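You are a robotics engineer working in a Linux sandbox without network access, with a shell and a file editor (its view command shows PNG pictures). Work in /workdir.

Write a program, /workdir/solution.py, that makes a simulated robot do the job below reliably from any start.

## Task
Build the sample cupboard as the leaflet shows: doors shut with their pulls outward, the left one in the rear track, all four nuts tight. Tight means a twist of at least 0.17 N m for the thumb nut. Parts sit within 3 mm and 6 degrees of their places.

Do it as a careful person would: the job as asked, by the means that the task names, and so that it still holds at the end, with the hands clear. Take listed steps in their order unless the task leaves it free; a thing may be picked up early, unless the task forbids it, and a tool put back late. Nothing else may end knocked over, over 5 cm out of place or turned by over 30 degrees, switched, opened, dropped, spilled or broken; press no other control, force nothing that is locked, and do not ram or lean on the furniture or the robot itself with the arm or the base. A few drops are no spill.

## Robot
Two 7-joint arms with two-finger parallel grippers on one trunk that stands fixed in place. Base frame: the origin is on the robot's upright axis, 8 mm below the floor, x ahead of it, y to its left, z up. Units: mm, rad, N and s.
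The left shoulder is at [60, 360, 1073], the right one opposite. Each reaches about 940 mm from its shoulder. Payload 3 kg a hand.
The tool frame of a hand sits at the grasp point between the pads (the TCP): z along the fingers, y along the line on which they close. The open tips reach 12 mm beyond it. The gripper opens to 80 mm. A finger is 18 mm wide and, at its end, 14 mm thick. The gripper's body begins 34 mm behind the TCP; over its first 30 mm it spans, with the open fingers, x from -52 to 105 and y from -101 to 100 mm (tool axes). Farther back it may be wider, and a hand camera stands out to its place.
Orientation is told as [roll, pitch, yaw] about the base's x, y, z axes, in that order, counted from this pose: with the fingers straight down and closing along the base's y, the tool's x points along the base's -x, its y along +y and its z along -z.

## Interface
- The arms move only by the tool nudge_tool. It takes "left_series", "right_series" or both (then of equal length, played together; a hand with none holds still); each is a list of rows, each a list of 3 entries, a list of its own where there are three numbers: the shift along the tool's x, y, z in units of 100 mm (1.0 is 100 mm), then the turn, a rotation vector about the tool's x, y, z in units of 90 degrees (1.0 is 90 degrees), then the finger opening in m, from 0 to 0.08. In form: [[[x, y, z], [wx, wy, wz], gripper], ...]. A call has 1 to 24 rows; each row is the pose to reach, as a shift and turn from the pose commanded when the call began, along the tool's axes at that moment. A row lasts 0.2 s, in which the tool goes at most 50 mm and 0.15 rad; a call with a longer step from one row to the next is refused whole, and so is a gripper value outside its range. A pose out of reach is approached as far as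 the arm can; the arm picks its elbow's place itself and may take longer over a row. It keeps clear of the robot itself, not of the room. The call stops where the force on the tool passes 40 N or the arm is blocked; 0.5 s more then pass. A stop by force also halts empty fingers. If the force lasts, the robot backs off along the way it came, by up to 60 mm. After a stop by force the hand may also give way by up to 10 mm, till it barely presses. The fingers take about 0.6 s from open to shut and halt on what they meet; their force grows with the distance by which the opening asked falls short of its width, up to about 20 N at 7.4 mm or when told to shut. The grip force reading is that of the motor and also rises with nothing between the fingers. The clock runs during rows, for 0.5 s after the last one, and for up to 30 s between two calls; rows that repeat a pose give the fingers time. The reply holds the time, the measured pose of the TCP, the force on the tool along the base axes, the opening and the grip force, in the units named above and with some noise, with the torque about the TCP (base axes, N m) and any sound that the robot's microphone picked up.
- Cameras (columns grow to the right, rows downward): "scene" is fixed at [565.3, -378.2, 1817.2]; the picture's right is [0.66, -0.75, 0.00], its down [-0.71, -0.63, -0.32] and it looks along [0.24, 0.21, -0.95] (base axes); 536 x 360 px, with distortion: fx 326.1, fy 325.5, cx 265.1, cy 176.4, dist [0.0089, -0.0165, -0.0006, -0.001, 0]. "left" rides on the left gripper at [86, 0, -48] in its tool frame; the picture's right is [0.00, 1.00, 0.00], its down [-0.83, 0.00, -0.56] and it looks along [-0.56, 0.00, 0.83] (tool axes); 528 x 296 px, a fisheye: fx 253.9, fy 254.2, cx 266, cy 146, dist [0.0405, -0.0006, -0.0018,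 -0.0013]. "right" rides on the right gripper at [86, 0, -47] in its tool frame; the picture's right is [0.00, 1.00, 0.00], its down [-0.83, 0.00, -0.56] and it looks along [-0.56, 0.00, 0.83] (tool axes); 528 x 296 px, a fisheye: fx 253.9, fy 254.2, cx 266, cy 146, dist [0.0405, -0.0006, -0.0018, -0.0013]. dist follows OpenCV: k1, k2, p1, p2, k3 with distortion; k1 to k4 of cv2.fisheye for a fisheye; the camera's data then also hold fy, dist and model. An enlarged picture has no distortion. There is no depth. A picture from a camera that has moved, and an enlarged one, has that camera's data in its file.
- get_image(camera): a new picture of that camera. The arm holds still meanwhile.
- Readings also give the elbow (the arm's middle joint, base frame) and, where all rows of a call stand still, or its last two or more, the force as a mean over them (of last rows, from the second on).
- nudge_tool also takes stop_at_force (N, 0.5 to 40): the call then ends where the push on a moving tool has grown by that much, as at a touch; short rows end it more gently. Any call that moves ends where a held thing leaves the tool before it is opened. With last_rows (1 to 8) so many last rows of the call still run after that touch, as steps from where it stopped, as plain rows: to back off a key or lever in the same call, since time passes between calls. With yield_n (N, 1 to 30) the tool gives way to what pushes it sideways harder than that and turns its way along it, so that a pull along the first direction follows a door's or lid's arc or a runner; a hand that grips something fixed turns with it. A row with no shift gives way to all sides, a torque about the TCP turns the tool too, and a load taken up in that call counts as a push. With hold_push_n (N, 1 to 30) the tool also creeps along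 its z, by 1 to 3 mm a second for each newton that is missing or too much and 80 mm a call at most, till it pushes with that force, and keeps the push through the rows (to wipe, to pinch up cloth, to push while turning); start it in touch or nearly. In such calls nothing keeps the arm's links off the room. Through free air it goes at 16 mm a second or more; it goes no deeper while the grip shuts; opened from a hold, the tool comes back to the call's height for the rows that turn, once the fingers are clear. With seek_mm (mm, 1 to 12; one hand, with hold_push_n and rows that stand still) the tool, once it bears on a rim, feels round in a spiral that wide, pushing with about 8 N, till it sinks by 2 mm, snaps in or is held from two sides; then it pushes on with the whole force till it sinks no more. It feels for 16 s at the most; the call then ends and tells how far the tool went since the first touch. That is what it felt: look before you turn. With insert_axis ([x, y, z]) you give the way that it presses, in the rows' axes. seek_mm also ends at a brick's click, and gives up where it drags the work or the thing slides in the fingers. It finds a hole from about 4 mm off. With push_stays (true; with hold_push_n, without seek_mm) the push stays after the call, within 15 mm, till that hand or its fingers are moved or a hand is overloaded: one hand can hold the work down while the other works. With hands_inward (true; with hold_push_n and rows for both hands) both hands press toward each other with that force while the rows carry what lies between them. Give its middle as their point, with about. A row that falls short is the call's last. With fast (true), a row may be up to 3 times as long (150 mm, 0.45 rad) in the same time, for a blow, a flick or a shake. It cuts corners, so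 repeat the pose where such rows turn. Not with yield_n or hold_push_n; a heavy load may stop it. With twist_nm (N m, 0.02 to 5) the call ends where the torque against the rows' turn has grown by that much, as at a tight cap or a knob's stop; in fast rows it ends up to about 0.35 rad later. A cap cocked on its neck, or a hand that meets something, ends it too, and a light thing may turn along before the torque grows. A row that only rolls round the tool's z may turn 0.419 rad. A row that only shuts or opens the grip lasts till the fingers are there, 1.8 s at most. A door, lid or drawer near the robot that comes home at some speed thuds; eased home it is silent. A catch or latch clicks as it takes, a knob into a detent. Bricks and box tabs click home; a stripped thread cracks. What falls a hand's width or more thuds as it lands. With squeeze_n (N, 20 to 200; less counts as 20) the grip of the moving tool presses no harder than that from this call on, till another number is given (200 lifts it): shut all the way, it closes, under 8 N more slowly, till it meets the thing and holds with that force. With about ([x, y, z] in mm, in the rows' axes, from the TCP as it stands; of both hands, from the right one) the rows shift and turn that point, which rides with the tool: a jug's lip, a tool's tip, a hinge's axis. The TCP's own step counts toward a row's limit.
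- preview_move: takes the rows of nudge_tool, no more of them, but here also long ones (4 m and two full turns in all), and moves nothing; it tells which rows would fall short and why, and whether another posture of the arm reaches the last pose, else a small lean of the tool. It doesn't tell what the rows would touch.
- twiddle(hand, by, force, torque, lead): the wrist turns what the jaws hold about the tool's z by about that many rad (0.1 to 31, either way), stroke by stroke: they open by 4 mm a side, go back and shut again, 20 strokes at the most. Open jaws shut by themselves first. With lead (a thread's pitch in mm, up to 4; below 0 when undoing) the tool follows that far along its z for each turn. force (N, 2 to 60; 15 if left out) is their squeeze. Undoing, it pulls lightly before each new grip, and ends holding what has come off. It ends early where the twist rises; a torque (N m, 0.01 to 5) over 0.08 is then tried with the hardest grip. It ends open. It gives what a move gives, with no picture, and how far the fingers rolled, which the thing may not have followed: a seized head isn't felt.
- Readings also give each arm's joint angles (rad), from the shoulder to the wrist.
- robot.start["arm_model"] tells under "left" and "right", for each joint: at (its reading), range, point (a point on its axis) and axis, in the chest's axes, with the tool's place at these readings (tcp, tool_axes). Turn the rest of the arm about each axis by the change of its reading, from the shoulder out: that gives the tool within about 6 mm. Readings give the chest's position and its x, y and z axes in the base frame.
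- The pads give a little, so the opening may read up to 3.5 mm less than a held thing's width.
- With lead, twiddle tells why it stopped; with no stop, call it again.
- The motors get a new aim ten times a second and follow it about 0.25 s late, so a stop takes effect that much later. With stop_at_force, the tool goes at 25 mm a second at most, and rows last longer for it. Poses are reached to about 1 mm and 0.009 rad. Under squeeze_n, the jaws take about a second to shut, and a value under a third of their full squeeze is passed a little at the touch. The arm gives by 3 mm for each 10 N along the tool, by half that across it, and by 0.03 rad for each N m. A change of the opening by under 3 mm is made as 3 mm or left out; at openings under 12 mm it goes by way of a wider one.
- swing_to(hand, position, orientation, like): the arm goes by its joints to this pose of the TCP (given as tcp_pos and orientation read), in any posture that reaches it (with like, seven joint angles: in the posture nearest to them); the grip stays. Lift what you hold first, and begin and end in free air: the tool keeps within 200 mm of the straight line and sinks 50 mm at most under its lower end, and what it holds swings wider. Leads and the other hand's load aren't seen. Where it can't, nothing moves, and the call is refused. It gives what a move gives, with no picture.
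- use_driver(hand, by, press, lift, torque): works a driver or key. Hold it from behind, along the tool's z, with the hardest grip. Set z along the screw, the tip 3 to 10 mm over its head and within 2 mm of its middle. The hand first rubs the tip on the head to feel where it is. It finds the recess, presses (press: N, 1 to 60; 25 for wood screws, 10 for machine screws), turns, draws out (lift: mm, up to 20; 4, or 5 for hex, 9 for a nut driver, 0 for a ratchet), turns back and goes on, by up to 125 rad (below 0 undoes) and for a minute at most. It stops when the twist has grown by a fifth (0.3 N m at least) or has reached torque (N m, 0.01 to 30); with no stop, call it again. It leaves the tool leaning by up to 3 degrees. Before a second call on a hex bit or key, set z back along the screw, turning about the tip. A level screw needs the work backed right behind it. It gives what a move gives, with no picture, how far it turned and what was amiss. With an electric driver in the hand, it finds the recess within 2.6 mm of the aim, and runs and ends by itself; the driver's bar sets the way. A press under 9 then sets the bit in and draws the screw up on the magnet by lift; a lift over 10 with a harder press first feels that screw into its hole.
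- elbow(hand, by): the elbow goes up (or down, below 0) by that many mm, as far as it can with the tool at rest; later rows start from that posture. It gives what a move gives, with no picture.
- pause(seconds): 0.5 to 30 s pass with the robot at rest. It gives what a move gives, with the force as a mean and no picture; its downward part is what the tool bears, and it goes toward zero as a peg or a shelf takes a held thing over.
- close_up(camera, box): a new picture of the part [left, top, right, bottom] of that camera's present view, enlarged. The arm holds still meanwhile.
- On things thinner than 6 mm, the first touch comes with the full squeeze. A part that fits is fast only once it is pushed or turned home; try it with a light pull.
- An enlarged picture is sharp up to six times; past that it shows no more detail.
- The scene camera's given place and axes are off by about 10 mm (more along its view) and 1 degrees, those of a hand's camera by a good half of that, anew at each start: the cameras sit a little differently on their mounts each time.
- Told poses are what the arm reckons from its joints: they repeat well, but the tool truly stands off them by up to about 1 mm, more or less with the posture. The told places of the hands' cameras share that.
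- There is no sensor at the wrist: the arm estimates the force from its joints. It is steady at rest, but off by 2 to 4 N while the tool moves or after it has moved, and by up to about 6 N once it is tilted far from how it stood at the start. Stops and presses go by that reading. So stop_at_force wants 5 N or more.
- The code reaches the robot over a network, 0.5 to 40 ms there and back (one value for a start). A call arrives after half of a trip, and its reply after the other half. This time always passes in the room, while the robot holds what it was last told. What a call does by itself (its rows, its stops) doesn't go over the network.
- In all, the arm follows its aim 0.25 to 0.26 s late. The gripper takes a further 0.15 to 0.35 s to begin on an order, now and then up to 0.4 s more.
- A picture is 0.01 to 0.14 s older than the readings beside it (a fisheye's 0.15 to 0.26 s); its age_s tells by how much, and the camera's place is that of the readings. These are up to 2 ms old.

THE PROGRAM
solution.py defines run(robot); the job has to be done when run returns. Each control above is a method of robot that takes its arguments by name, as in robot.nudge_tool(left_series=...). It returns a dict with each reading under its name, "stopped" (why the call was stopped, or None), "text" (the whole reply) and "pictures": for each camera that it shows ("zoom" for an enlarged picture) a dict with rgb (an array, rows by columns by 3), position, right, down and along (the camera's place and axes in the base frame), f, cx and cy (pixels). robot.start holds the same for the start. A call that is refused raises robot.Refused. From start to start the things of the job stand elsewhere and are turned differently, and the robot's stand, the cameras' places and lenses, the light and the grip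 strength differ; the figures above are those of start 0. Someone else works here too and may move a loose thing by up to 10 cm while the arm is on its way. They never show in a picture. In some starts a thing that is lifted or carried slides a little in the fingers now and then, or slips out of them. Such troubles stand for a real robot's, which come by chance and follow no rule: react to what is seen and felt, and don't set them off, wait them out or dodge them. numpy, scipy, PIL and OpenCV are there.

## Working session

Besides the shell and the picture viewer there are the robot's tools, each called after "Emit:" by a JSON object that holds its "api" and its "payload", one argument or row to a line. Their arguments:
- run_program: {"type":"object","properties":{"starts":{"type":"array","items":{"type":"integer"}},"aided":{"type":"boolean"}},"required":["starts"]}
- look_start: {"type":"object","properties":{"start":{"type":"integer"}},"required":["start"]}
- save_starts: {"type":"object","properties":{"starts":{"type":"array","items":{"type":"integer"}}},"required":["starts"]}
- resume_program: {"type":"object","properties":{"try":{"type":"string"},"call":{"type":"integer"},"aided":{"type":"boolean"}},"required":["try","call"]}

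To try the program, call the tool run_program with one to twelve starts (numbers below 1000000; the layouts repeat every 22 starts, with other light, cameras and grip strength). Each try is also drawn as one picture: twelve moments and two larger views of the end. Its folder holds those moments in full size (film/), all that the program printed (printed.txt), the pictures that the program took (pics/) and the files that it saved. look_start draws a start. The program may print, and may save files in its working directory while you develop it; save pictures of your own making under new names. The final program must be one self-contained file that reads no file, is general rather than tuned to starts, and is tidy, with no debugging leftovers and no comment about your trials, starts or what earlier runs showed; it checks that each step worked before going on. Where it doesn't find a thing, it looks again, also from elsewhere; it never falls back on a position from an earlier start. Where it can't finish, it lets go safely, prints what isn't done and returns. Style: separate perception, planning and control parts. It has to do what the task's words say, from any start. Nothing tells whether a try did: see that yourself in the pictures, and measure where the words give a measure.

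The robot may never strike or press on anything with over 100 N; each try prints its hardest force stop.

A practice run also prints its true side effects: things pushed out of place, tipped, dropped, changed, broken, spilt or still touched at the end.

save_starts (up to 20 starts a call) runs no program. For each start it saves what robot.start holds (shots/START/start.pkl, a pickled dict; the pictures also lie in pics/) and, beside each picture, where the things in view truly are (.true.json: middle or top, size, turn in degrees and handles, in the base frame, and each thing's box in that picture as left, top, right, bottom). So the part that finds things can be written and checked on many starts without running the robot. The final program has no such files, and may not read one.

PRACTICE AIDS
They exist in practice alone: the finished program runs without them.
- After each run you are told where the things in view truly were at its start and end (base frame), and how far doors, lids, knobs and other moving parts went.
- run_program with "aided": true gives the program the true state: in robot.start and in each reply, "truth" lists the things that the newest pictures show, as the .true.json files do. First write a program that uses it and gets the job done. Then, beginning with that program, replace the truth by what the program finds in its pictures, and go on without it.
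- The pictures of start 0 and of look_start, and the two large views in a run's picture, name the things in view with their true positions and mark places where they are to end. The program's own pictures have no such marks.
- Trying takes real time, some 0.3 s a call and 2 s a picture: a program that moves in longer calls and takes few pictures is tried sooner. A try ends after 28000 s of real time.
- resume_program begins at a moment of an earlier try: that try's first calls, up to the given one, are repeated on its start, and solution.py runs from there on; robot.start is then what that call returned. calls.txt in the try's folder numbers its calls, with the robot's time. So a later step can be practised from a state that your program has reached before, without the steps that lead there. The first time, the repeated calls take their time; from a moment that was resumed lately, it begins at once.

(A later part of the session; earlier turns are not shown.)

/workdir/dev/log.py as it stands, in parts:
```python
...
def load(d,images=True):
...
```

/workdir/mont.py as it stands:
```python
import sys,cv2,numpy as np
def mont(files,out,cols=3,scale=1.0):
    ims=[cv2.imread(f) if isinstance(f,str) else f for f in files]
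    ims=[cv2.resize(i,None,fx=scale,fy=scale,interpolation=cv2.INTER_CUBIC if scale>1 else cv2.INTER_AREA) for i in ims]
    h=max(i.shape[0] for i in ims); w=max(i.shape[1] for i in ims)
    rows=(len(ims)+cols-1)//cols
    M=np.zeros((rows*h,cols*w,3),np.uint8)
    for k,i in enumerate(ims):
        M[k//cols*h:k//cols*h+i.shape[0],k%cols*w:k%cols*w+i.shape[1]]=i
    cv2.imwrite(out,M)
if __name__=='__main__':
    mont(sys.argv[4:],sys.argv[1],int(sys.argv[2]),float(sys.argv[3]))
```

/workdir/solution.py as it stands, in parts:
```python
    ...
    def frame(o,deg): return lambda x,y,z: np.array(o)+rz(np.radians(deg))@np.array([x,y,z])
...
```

```bash
cd /workdir; d=$(ls -d runs/* | tail -1); echo $d; grep -E "^zoom|refused" $d/printed.txt | head -12; grep -vE "^zoom|None" $d/printed.txt | grep -vE "chest|elbow|^left_"; ls $d/pics/*zoom.png | wc -l; python3 mont.py /tmp/a.png 3 1 $(ls $d/pics/*zoom.png | tail -9)
```

```text
runs/005_start7
zoom [112.1 108.  418.8 184.6] want [-0.003  0.001  0.677] got [-0.004  0.001  0.683] (528, 528, 3)
zoom [337.8  93.6 392.  107.1] want [ 0.417 -0.19   0.124] got [ 0.417 -0.192  0.134] (528, 528, 3)
zoom [137.7  99.  191.  112.4] want [-0.428 -0.168  0.123] got [-0.429 -0.169  0.134] (528, 528, 3)
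zoom [223.6 133.8 307.2 154.6] want [-0.002 -0.007  0.166] got [-0.003 -0.007  0.166] (528, 528, 3)
zoom [112.1 107.8 418.7 184.4] want [-0.003  0.     0.677] got [-0.004 -0.     0.683] (528, 528, 3)
zoom [331.6  96.9 382.2 109.5] want [ 0.379 -0.177  0.113] got [ 0.379 -0.178  0.134] (528, 528, 3)
zoom [146.4 102.5 196.5 115. ] want [-0.395 -0.154  0.113] got [-0.395 -0.155  0.134] (528, 528, 3)
zoom [223.5 141.3 307.3 162.2] want [-0.003  0.023  0.166] got [-0.003  0.023  0.167] (528, 528, 3)
zoom [184.3 206.  369.5 252.3] want [0.05  0.338 0.392] got [0.051 0.352 0.402] (528, 528, 3)
zoom [105.  106.4 426.3 186.7] want [-0.002  0.002  0.718] got [-0.003  0.002  0.725] (528, 528, 3)
zoom [312.6 148.3 395.3 169. ] want [0.369 0.052 0.183] got [0.369 0.054 0.184] (528, 528, 3)
zoom [112.6 107.8 418.8 184.3] want [-0.002  0.     0.676] got [-0.003 -0.001  0.681] (528, 528, 3)
clock: 55.4
right_tcp_pos: [617.3, 80.4, 1032.0]
right_orientation: [0.0, 0.377, 0.195]
right_contact_force: [1.0, 1.4, 2.5]
right_moment: [-0.12, 0.02, 0.0]
right_finger_gap: 79.9
right_grip_force: 0.1
right_joint angles: [0.548, 1.089, 0.269, 0.433, -0.059, 1.969, 0.504]
right hand out of reach, approached as far as the arm can: row 4 (row 4: the arm is stretched; short by 31.0 mm and 0.122 rad)
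right joints allow a turn about the tool's z of: [1.571, -4.189]
clock: 70.8
right_tcp_pos: [573.0, -131.2, 964.6]
right_orientation: [-0.003, 0.532, 1.899]
right_contact_force: [2.5, 1.8, 3.2]
right_moment: [-0.02, 0.3, 0.0]
right_finger_gap: 79.9
right_grip_force: 0.1
right_joint angles: [0.262, 0.257, 0.316, 2.042, -0.679, 1.105, -0.935]
right joints allow a turn about the tool's z of: [2.967, -2.793]
clock: 82.3
right_tcp_pos: [719.8, -259.6, 1014.3]
right_orientation: [0.0, 0.552, 0.15]
right_contact_force: [1.0, 0.7, 0.6]
right_moment: [-0.04, 0.15, 0.21]
right_finger_gap: 79.9
right_grip_force: 0.0
right_joint angles: [0.106, 1.096, 0.157, 0.452, -0.122, 2.149, 0.031]
right hand out of reach, approached as far as the arm can: row 5 (row 5: the arm is stretched; short by 37.0 mm and 0.052 rad)
right joints allow a turn about the tool's z of: [2.094, -3.665]
clock: 100.8
right_tcp_pos: [710.3, -289.8, 841.8]
right_orientation: [0.0, -0.004, 0.117]
right_contact_force: [0.2, 2.0, 1.3]
right_mean force: [0.21, 1.95, 1.25]
right_moment: [-0.15, 0.1, -0.06]
right_finger_gap: 39.9
right_grip_force: 0.0
right_joint angles: [0.099, 0.618, 0.009, 1.805, -0.007, 0.717, -0.005]
clock: 106.8
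right_tcp_pos: [710.4, -289.1, 841.8]
right_orientation: [0.0, -0.004, 0.118]
right_contact_force: [0.7, -0.2, -0.6]
right_mean force: [0.71, -0.23, -0.56]
right_moment: [0.21, 0.22, -0.12]
right_finger_gap: 13.9
right_grip_force: 40.0
right_joint angles: [0.101, 0.618, 0.009, 1.803, -0.007, 0.717, -0.005]
77
```

View /tmp/a.png

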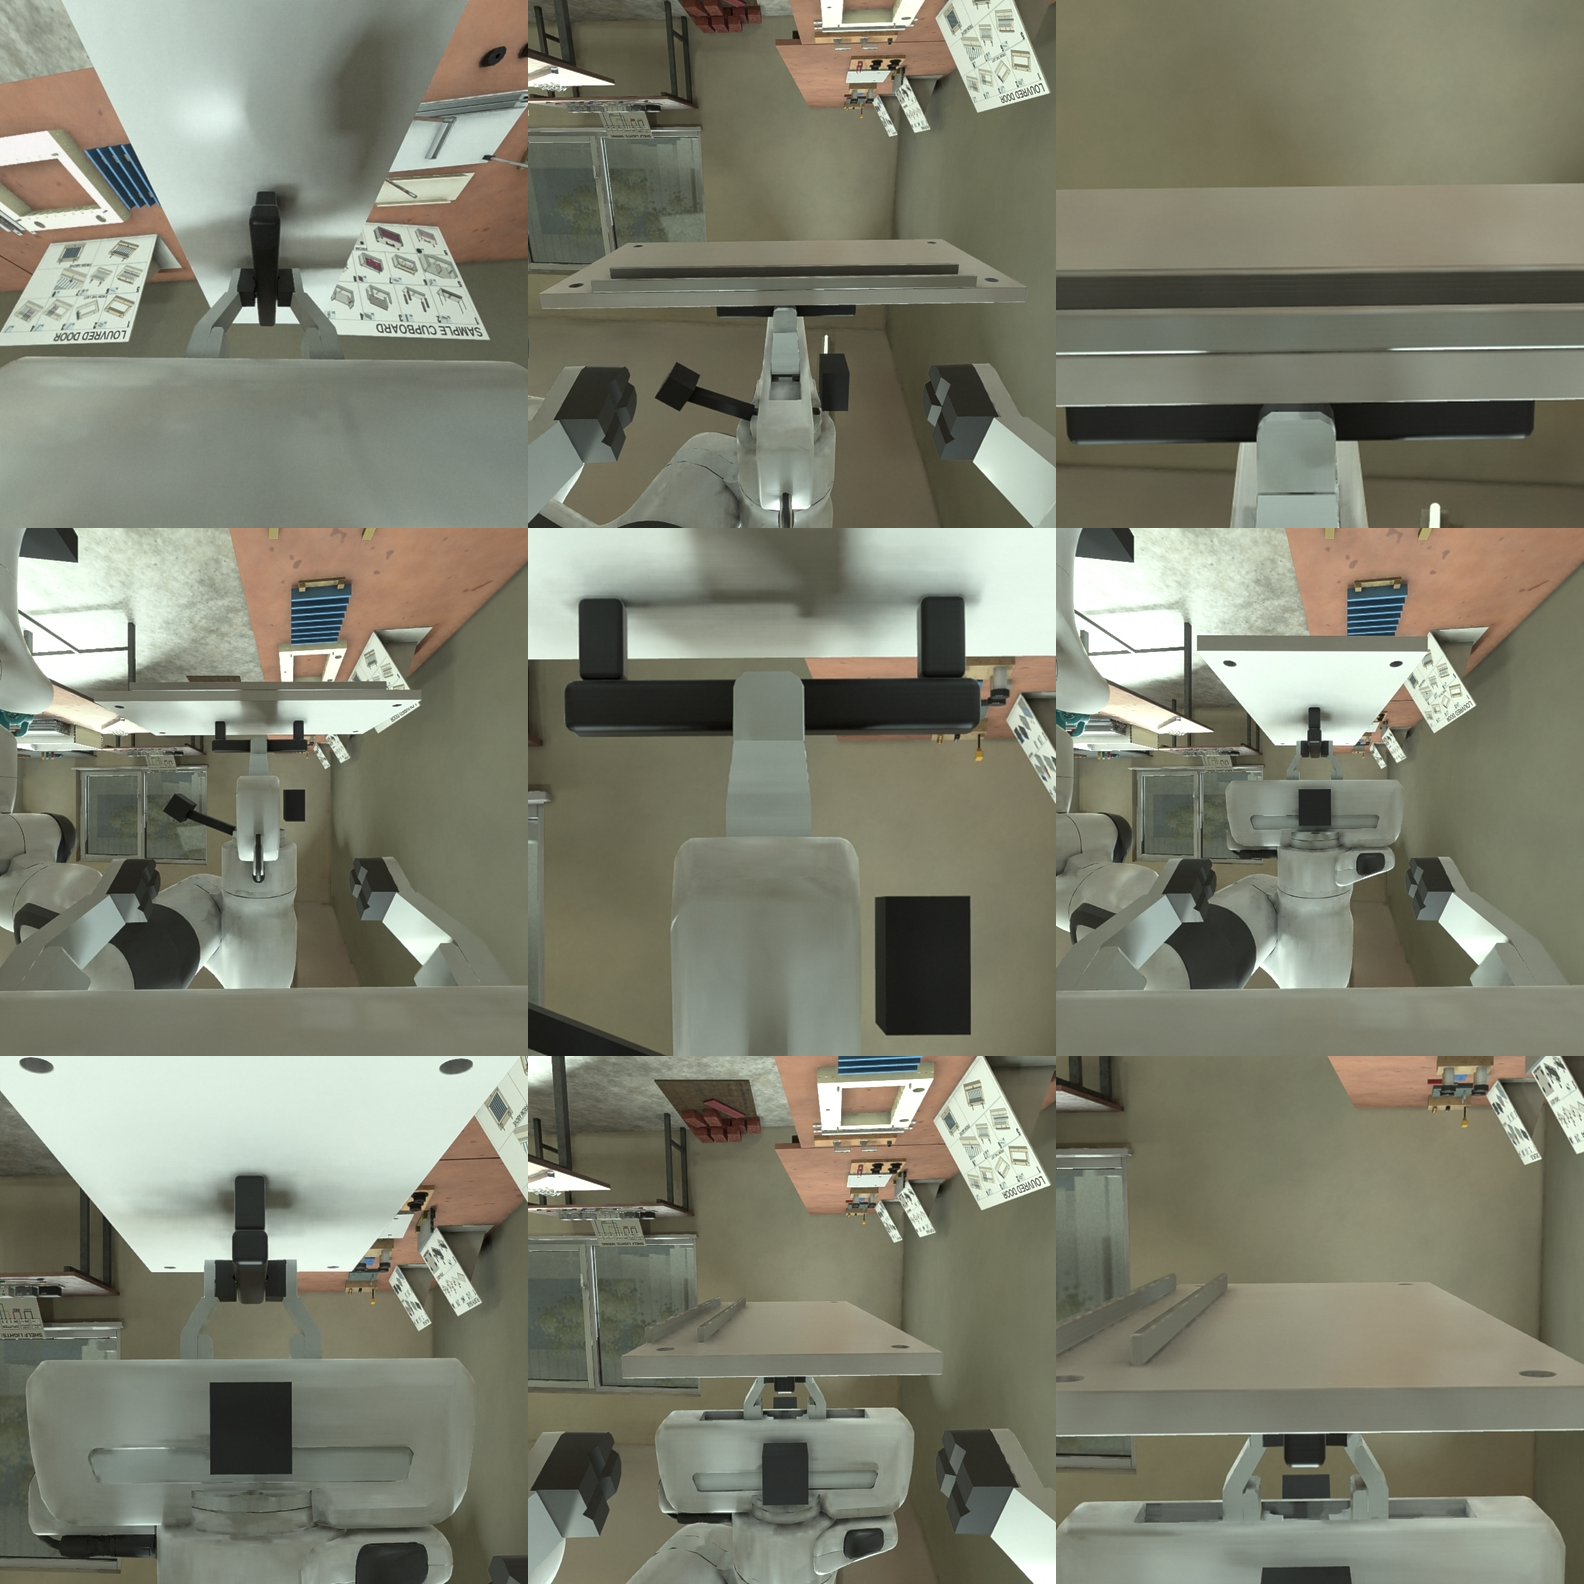

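```bash
cd /workdir; mkdir -p src; cat > src/00_head.py <<'EOF'
"""Builds the sample cupboard with two arms.

The file has five parts: geometry, the kit's shapes, perception, planning and
control; the job at its end ties them together. Units are mm, rad, N and s.
A pose is a 4 x 4 matrix; unless said otherwise it is given in the base frame.
"""
import itertools
from dataclasses import dataclass, field

import cv2
import numpy as np
from scipy.spatial import cKDTree
from scipy.spatial.transform import Rotation

# ======================================================================
# Geometry
# ======================================================================

UP = np.array([0.0, 0.0, 1.0])
SIDES = ("left", "right")
FINGERS_DOWN = np.diag([-1.0, 1.0, -1.0, 1.0])


def pose(shift=(0, 0, 0), turn=(0, 0, 0)):
    """The pose with this position and rotation vector."""
    out = np.eye(4)
    out[:3, :3] = cv2.Rodrigues(np.array(turn, float))[0]
    out[:3, 3] = shift
    return out


def at(x=0.0, y=0.0, z=0.0, yaw=0.0):
    return pose((x, y, z), (0, 0, yaw))


def raised(frame, height):
    return at(z=height) @ frame


def inverse(frame):
    out = np.eye(4)
    out[:3, :3] = frame[:3, :3].T
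    out[:3, 3] = -frame[:3, :3].T @ frame[:3, 3]
    return out


def apply(frame, points):
    return np.asarray(points, float) @ frame[:3, :3].T + frame[:3, 3]


def turn_of(frame):
    return Rotation.from_matrix(frame[:3, :3]).as_rotvec()


def yaw_of(frame):
    return np.arctan2(frame[1, 0], frame[0, 0])


def tilt_of(frame):
    return np.arccos(np.clip(frame[2, 2], -1, 1))


def upright(frame):
    return at(*frame[:3, 3], yaw=yaw_of(frame))


def wrap(angle, period=2 * np.pi):
    return (angle + period / 2) % period - period / 2


def unit(vectors):
    return vectors / (np.linalg.norm(vectors, axis=-1, keepdims=True) + 1e-12)


def step_between(start, end):
    """Shift and turn from one pose to another, along the first one's axes."""
    relative = inverse(start) @ end
    return np.r_[relative[:3, 3], turn_of(relative)]


def stepped(frame, step):
    return frame @ pose(step[:3], step[3:])


def distance(start, end):
    """How far two poses are apart: (mm, rad)."""
    step = step_between(start, end)
    return np.linalg.norm(step[:3]), np.linalg.norm(step[3:])


def between(start, end, length, angle):
    """Poses on the straight way to end, no farther apart than length and angle."""
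    step = step_between(start, end)
    count = int(max(1, np.ceil(np.linalg.norm(step[:3]) / length),
                    np.ceil(np.linalg.norm(step[3:]) / angle)))
    return [stepped(start, step * k / count) for k in range(1, count + 1)]


EOF
cat > dev/tri.py <<'EOF'
import sys; sys.path.insert(0,'/workdir/dev'); sys.path.insert(0,'/workdir')
exec(open('/workdir/src/00_head.py').read())
from log import load
from mont import mont
from scipy.optimize import least_squares
np.set_printoptions(precision=3,suppress=True,linewidth=200)
L=load('/workdir/runs/005_start7')
V=[];last=L[0][2]
for n,kw,r in L:
    if 'left_tcp_pos' in r: last=r
    if n=='close_up':
        p=r['pictures']['zoom']; h=kw['camera']
        C=np.eye(4); C[:3,:3]=Rotation.from_matrix(np.array([p['right'],p['down'],p['along']]).T).as_matrix(); C[:3,3]=p['position']
        T=np.eye(4); T[:3,:3]=Rotation.from_euler('xyz',last[h+'_orientation']).as_matrix(); T[:3,3]=last[h+'_tcp_pos']; T=T@FINGERS_DOWN
        V.append(dict(p,side=h,C=C,T=T))
if __name__=='__main__':
    for i,v in enumerate(V):
        M=inverse(v['T'])@v['C']
        if i%3==0: print(i,v['side'],v['f'],M[:3,3],turn_of(M))
    mont([v['rgb'][:,:,::-1] for v in [V[i] for i in [1,2,3,5,10,12,17,18,19,21,22,23]]],'/tmp/a.png',4,0.9)
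    mont([v['rgb'][:,:,::-1] for v in [V[i] for i in [15,20,31,32,34,36,38,40,41,42,54,56]]],'/tmp/b.png',4,0.9)
EOF
python3 dev/tri.py
```

```text
0 left 386.6 [ 85.425  -0.521 -46.431] [-0.468 -0.47   1.519]
3 left 1588.0 [ 85.425  -0.521 -46.431] [-0.468 -0.47   1.519]
6 left 1969.7 [ 85.675  -0.587 -46.575] [-0.466 -0.47   1.52 ]
9 left 364.2 [ 85.502  -0.438 -46.456] [-0.467 -0.47   1.519]
12 left 1819.5 [ 85.292  -0.427 -46.671] [-0.468 -0.469  1.519]
15 left 619.4 [ 85.292  -0.427 -46.671] [-0.469 -0.469  1.519]
18 left 1969.7 [ 85.408  -0.653 -46.403] [-0.47  -0.468  1.519]
21 left 1969.7 [ 85.735  -0.901 -46.435] [-0.47  -0.468  1.519]
24 left 387.0 [ 85.601  -0.162 -46.629] [-0.469 -0.467  1.52 ]
27 left 1537.9 [ 85.601  -0.162 -46.629] [-0.469 -0.467  1.52 ]
30 left 392.9 [ 85.343  -0.861 -46.801] [-0.469 -0.47   1.519]
33 left 393.1 [ 85.6    -0.635 -46.282] [-0.47  -0.47   1.519]
36 left 1331.9 [ 85.599  -0.502 -46.233] [-0.467 -0.47   1.519]
39 left 357.1 [ 85.309  -0.587 -46.81 ] [-0.465 -0.47   1.519]
42 left 1900.0 [ 85.501  -0.609 -46.556] [-0.467 -0.469  1.519]
45 right 364.5 [ 85.968   0.082 -47.958] [-0.464 -0.468  1.519]
48 right 1813.3 [ 86.397  -0.036 -47.673] [-0.466 -0.467  1.52 ]
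51 right 386.1 [ 86.032  -0.005 -47.538] [-0.468 -0.466  1.519]
54 right 1488.9 [ 85.896   0.221 -47.7  ] [-0.466 -0.467  1.521]
57 right 294.8 [ 85.798  -0.337 -47.728] [-0.466 -0.469  1.519]
60 right 429.2 [ 86.334  -0.045 -47.597] [-0.467 -0.469  1.52 ]
63 right 1284.1 [ 85.731   0.094 -47.615] [-0.466 -0.469  1.519]
66 right 393.3 [ 86.128   0.009 -48.079] [-0.466 -0.468  1.519]
69 left 393.6 [ 85.279  -0.468 -46.575] [-0.469 -0.47   1.52 ]
72 left 1127.6 [ 85.663  -0.65  -46.479] [-0.47  -0.469  1.52 ]
75 left 432.1 [ 85.433  -0.386 -46.47 ] [-0.469 -0.471  1.52 ]
```

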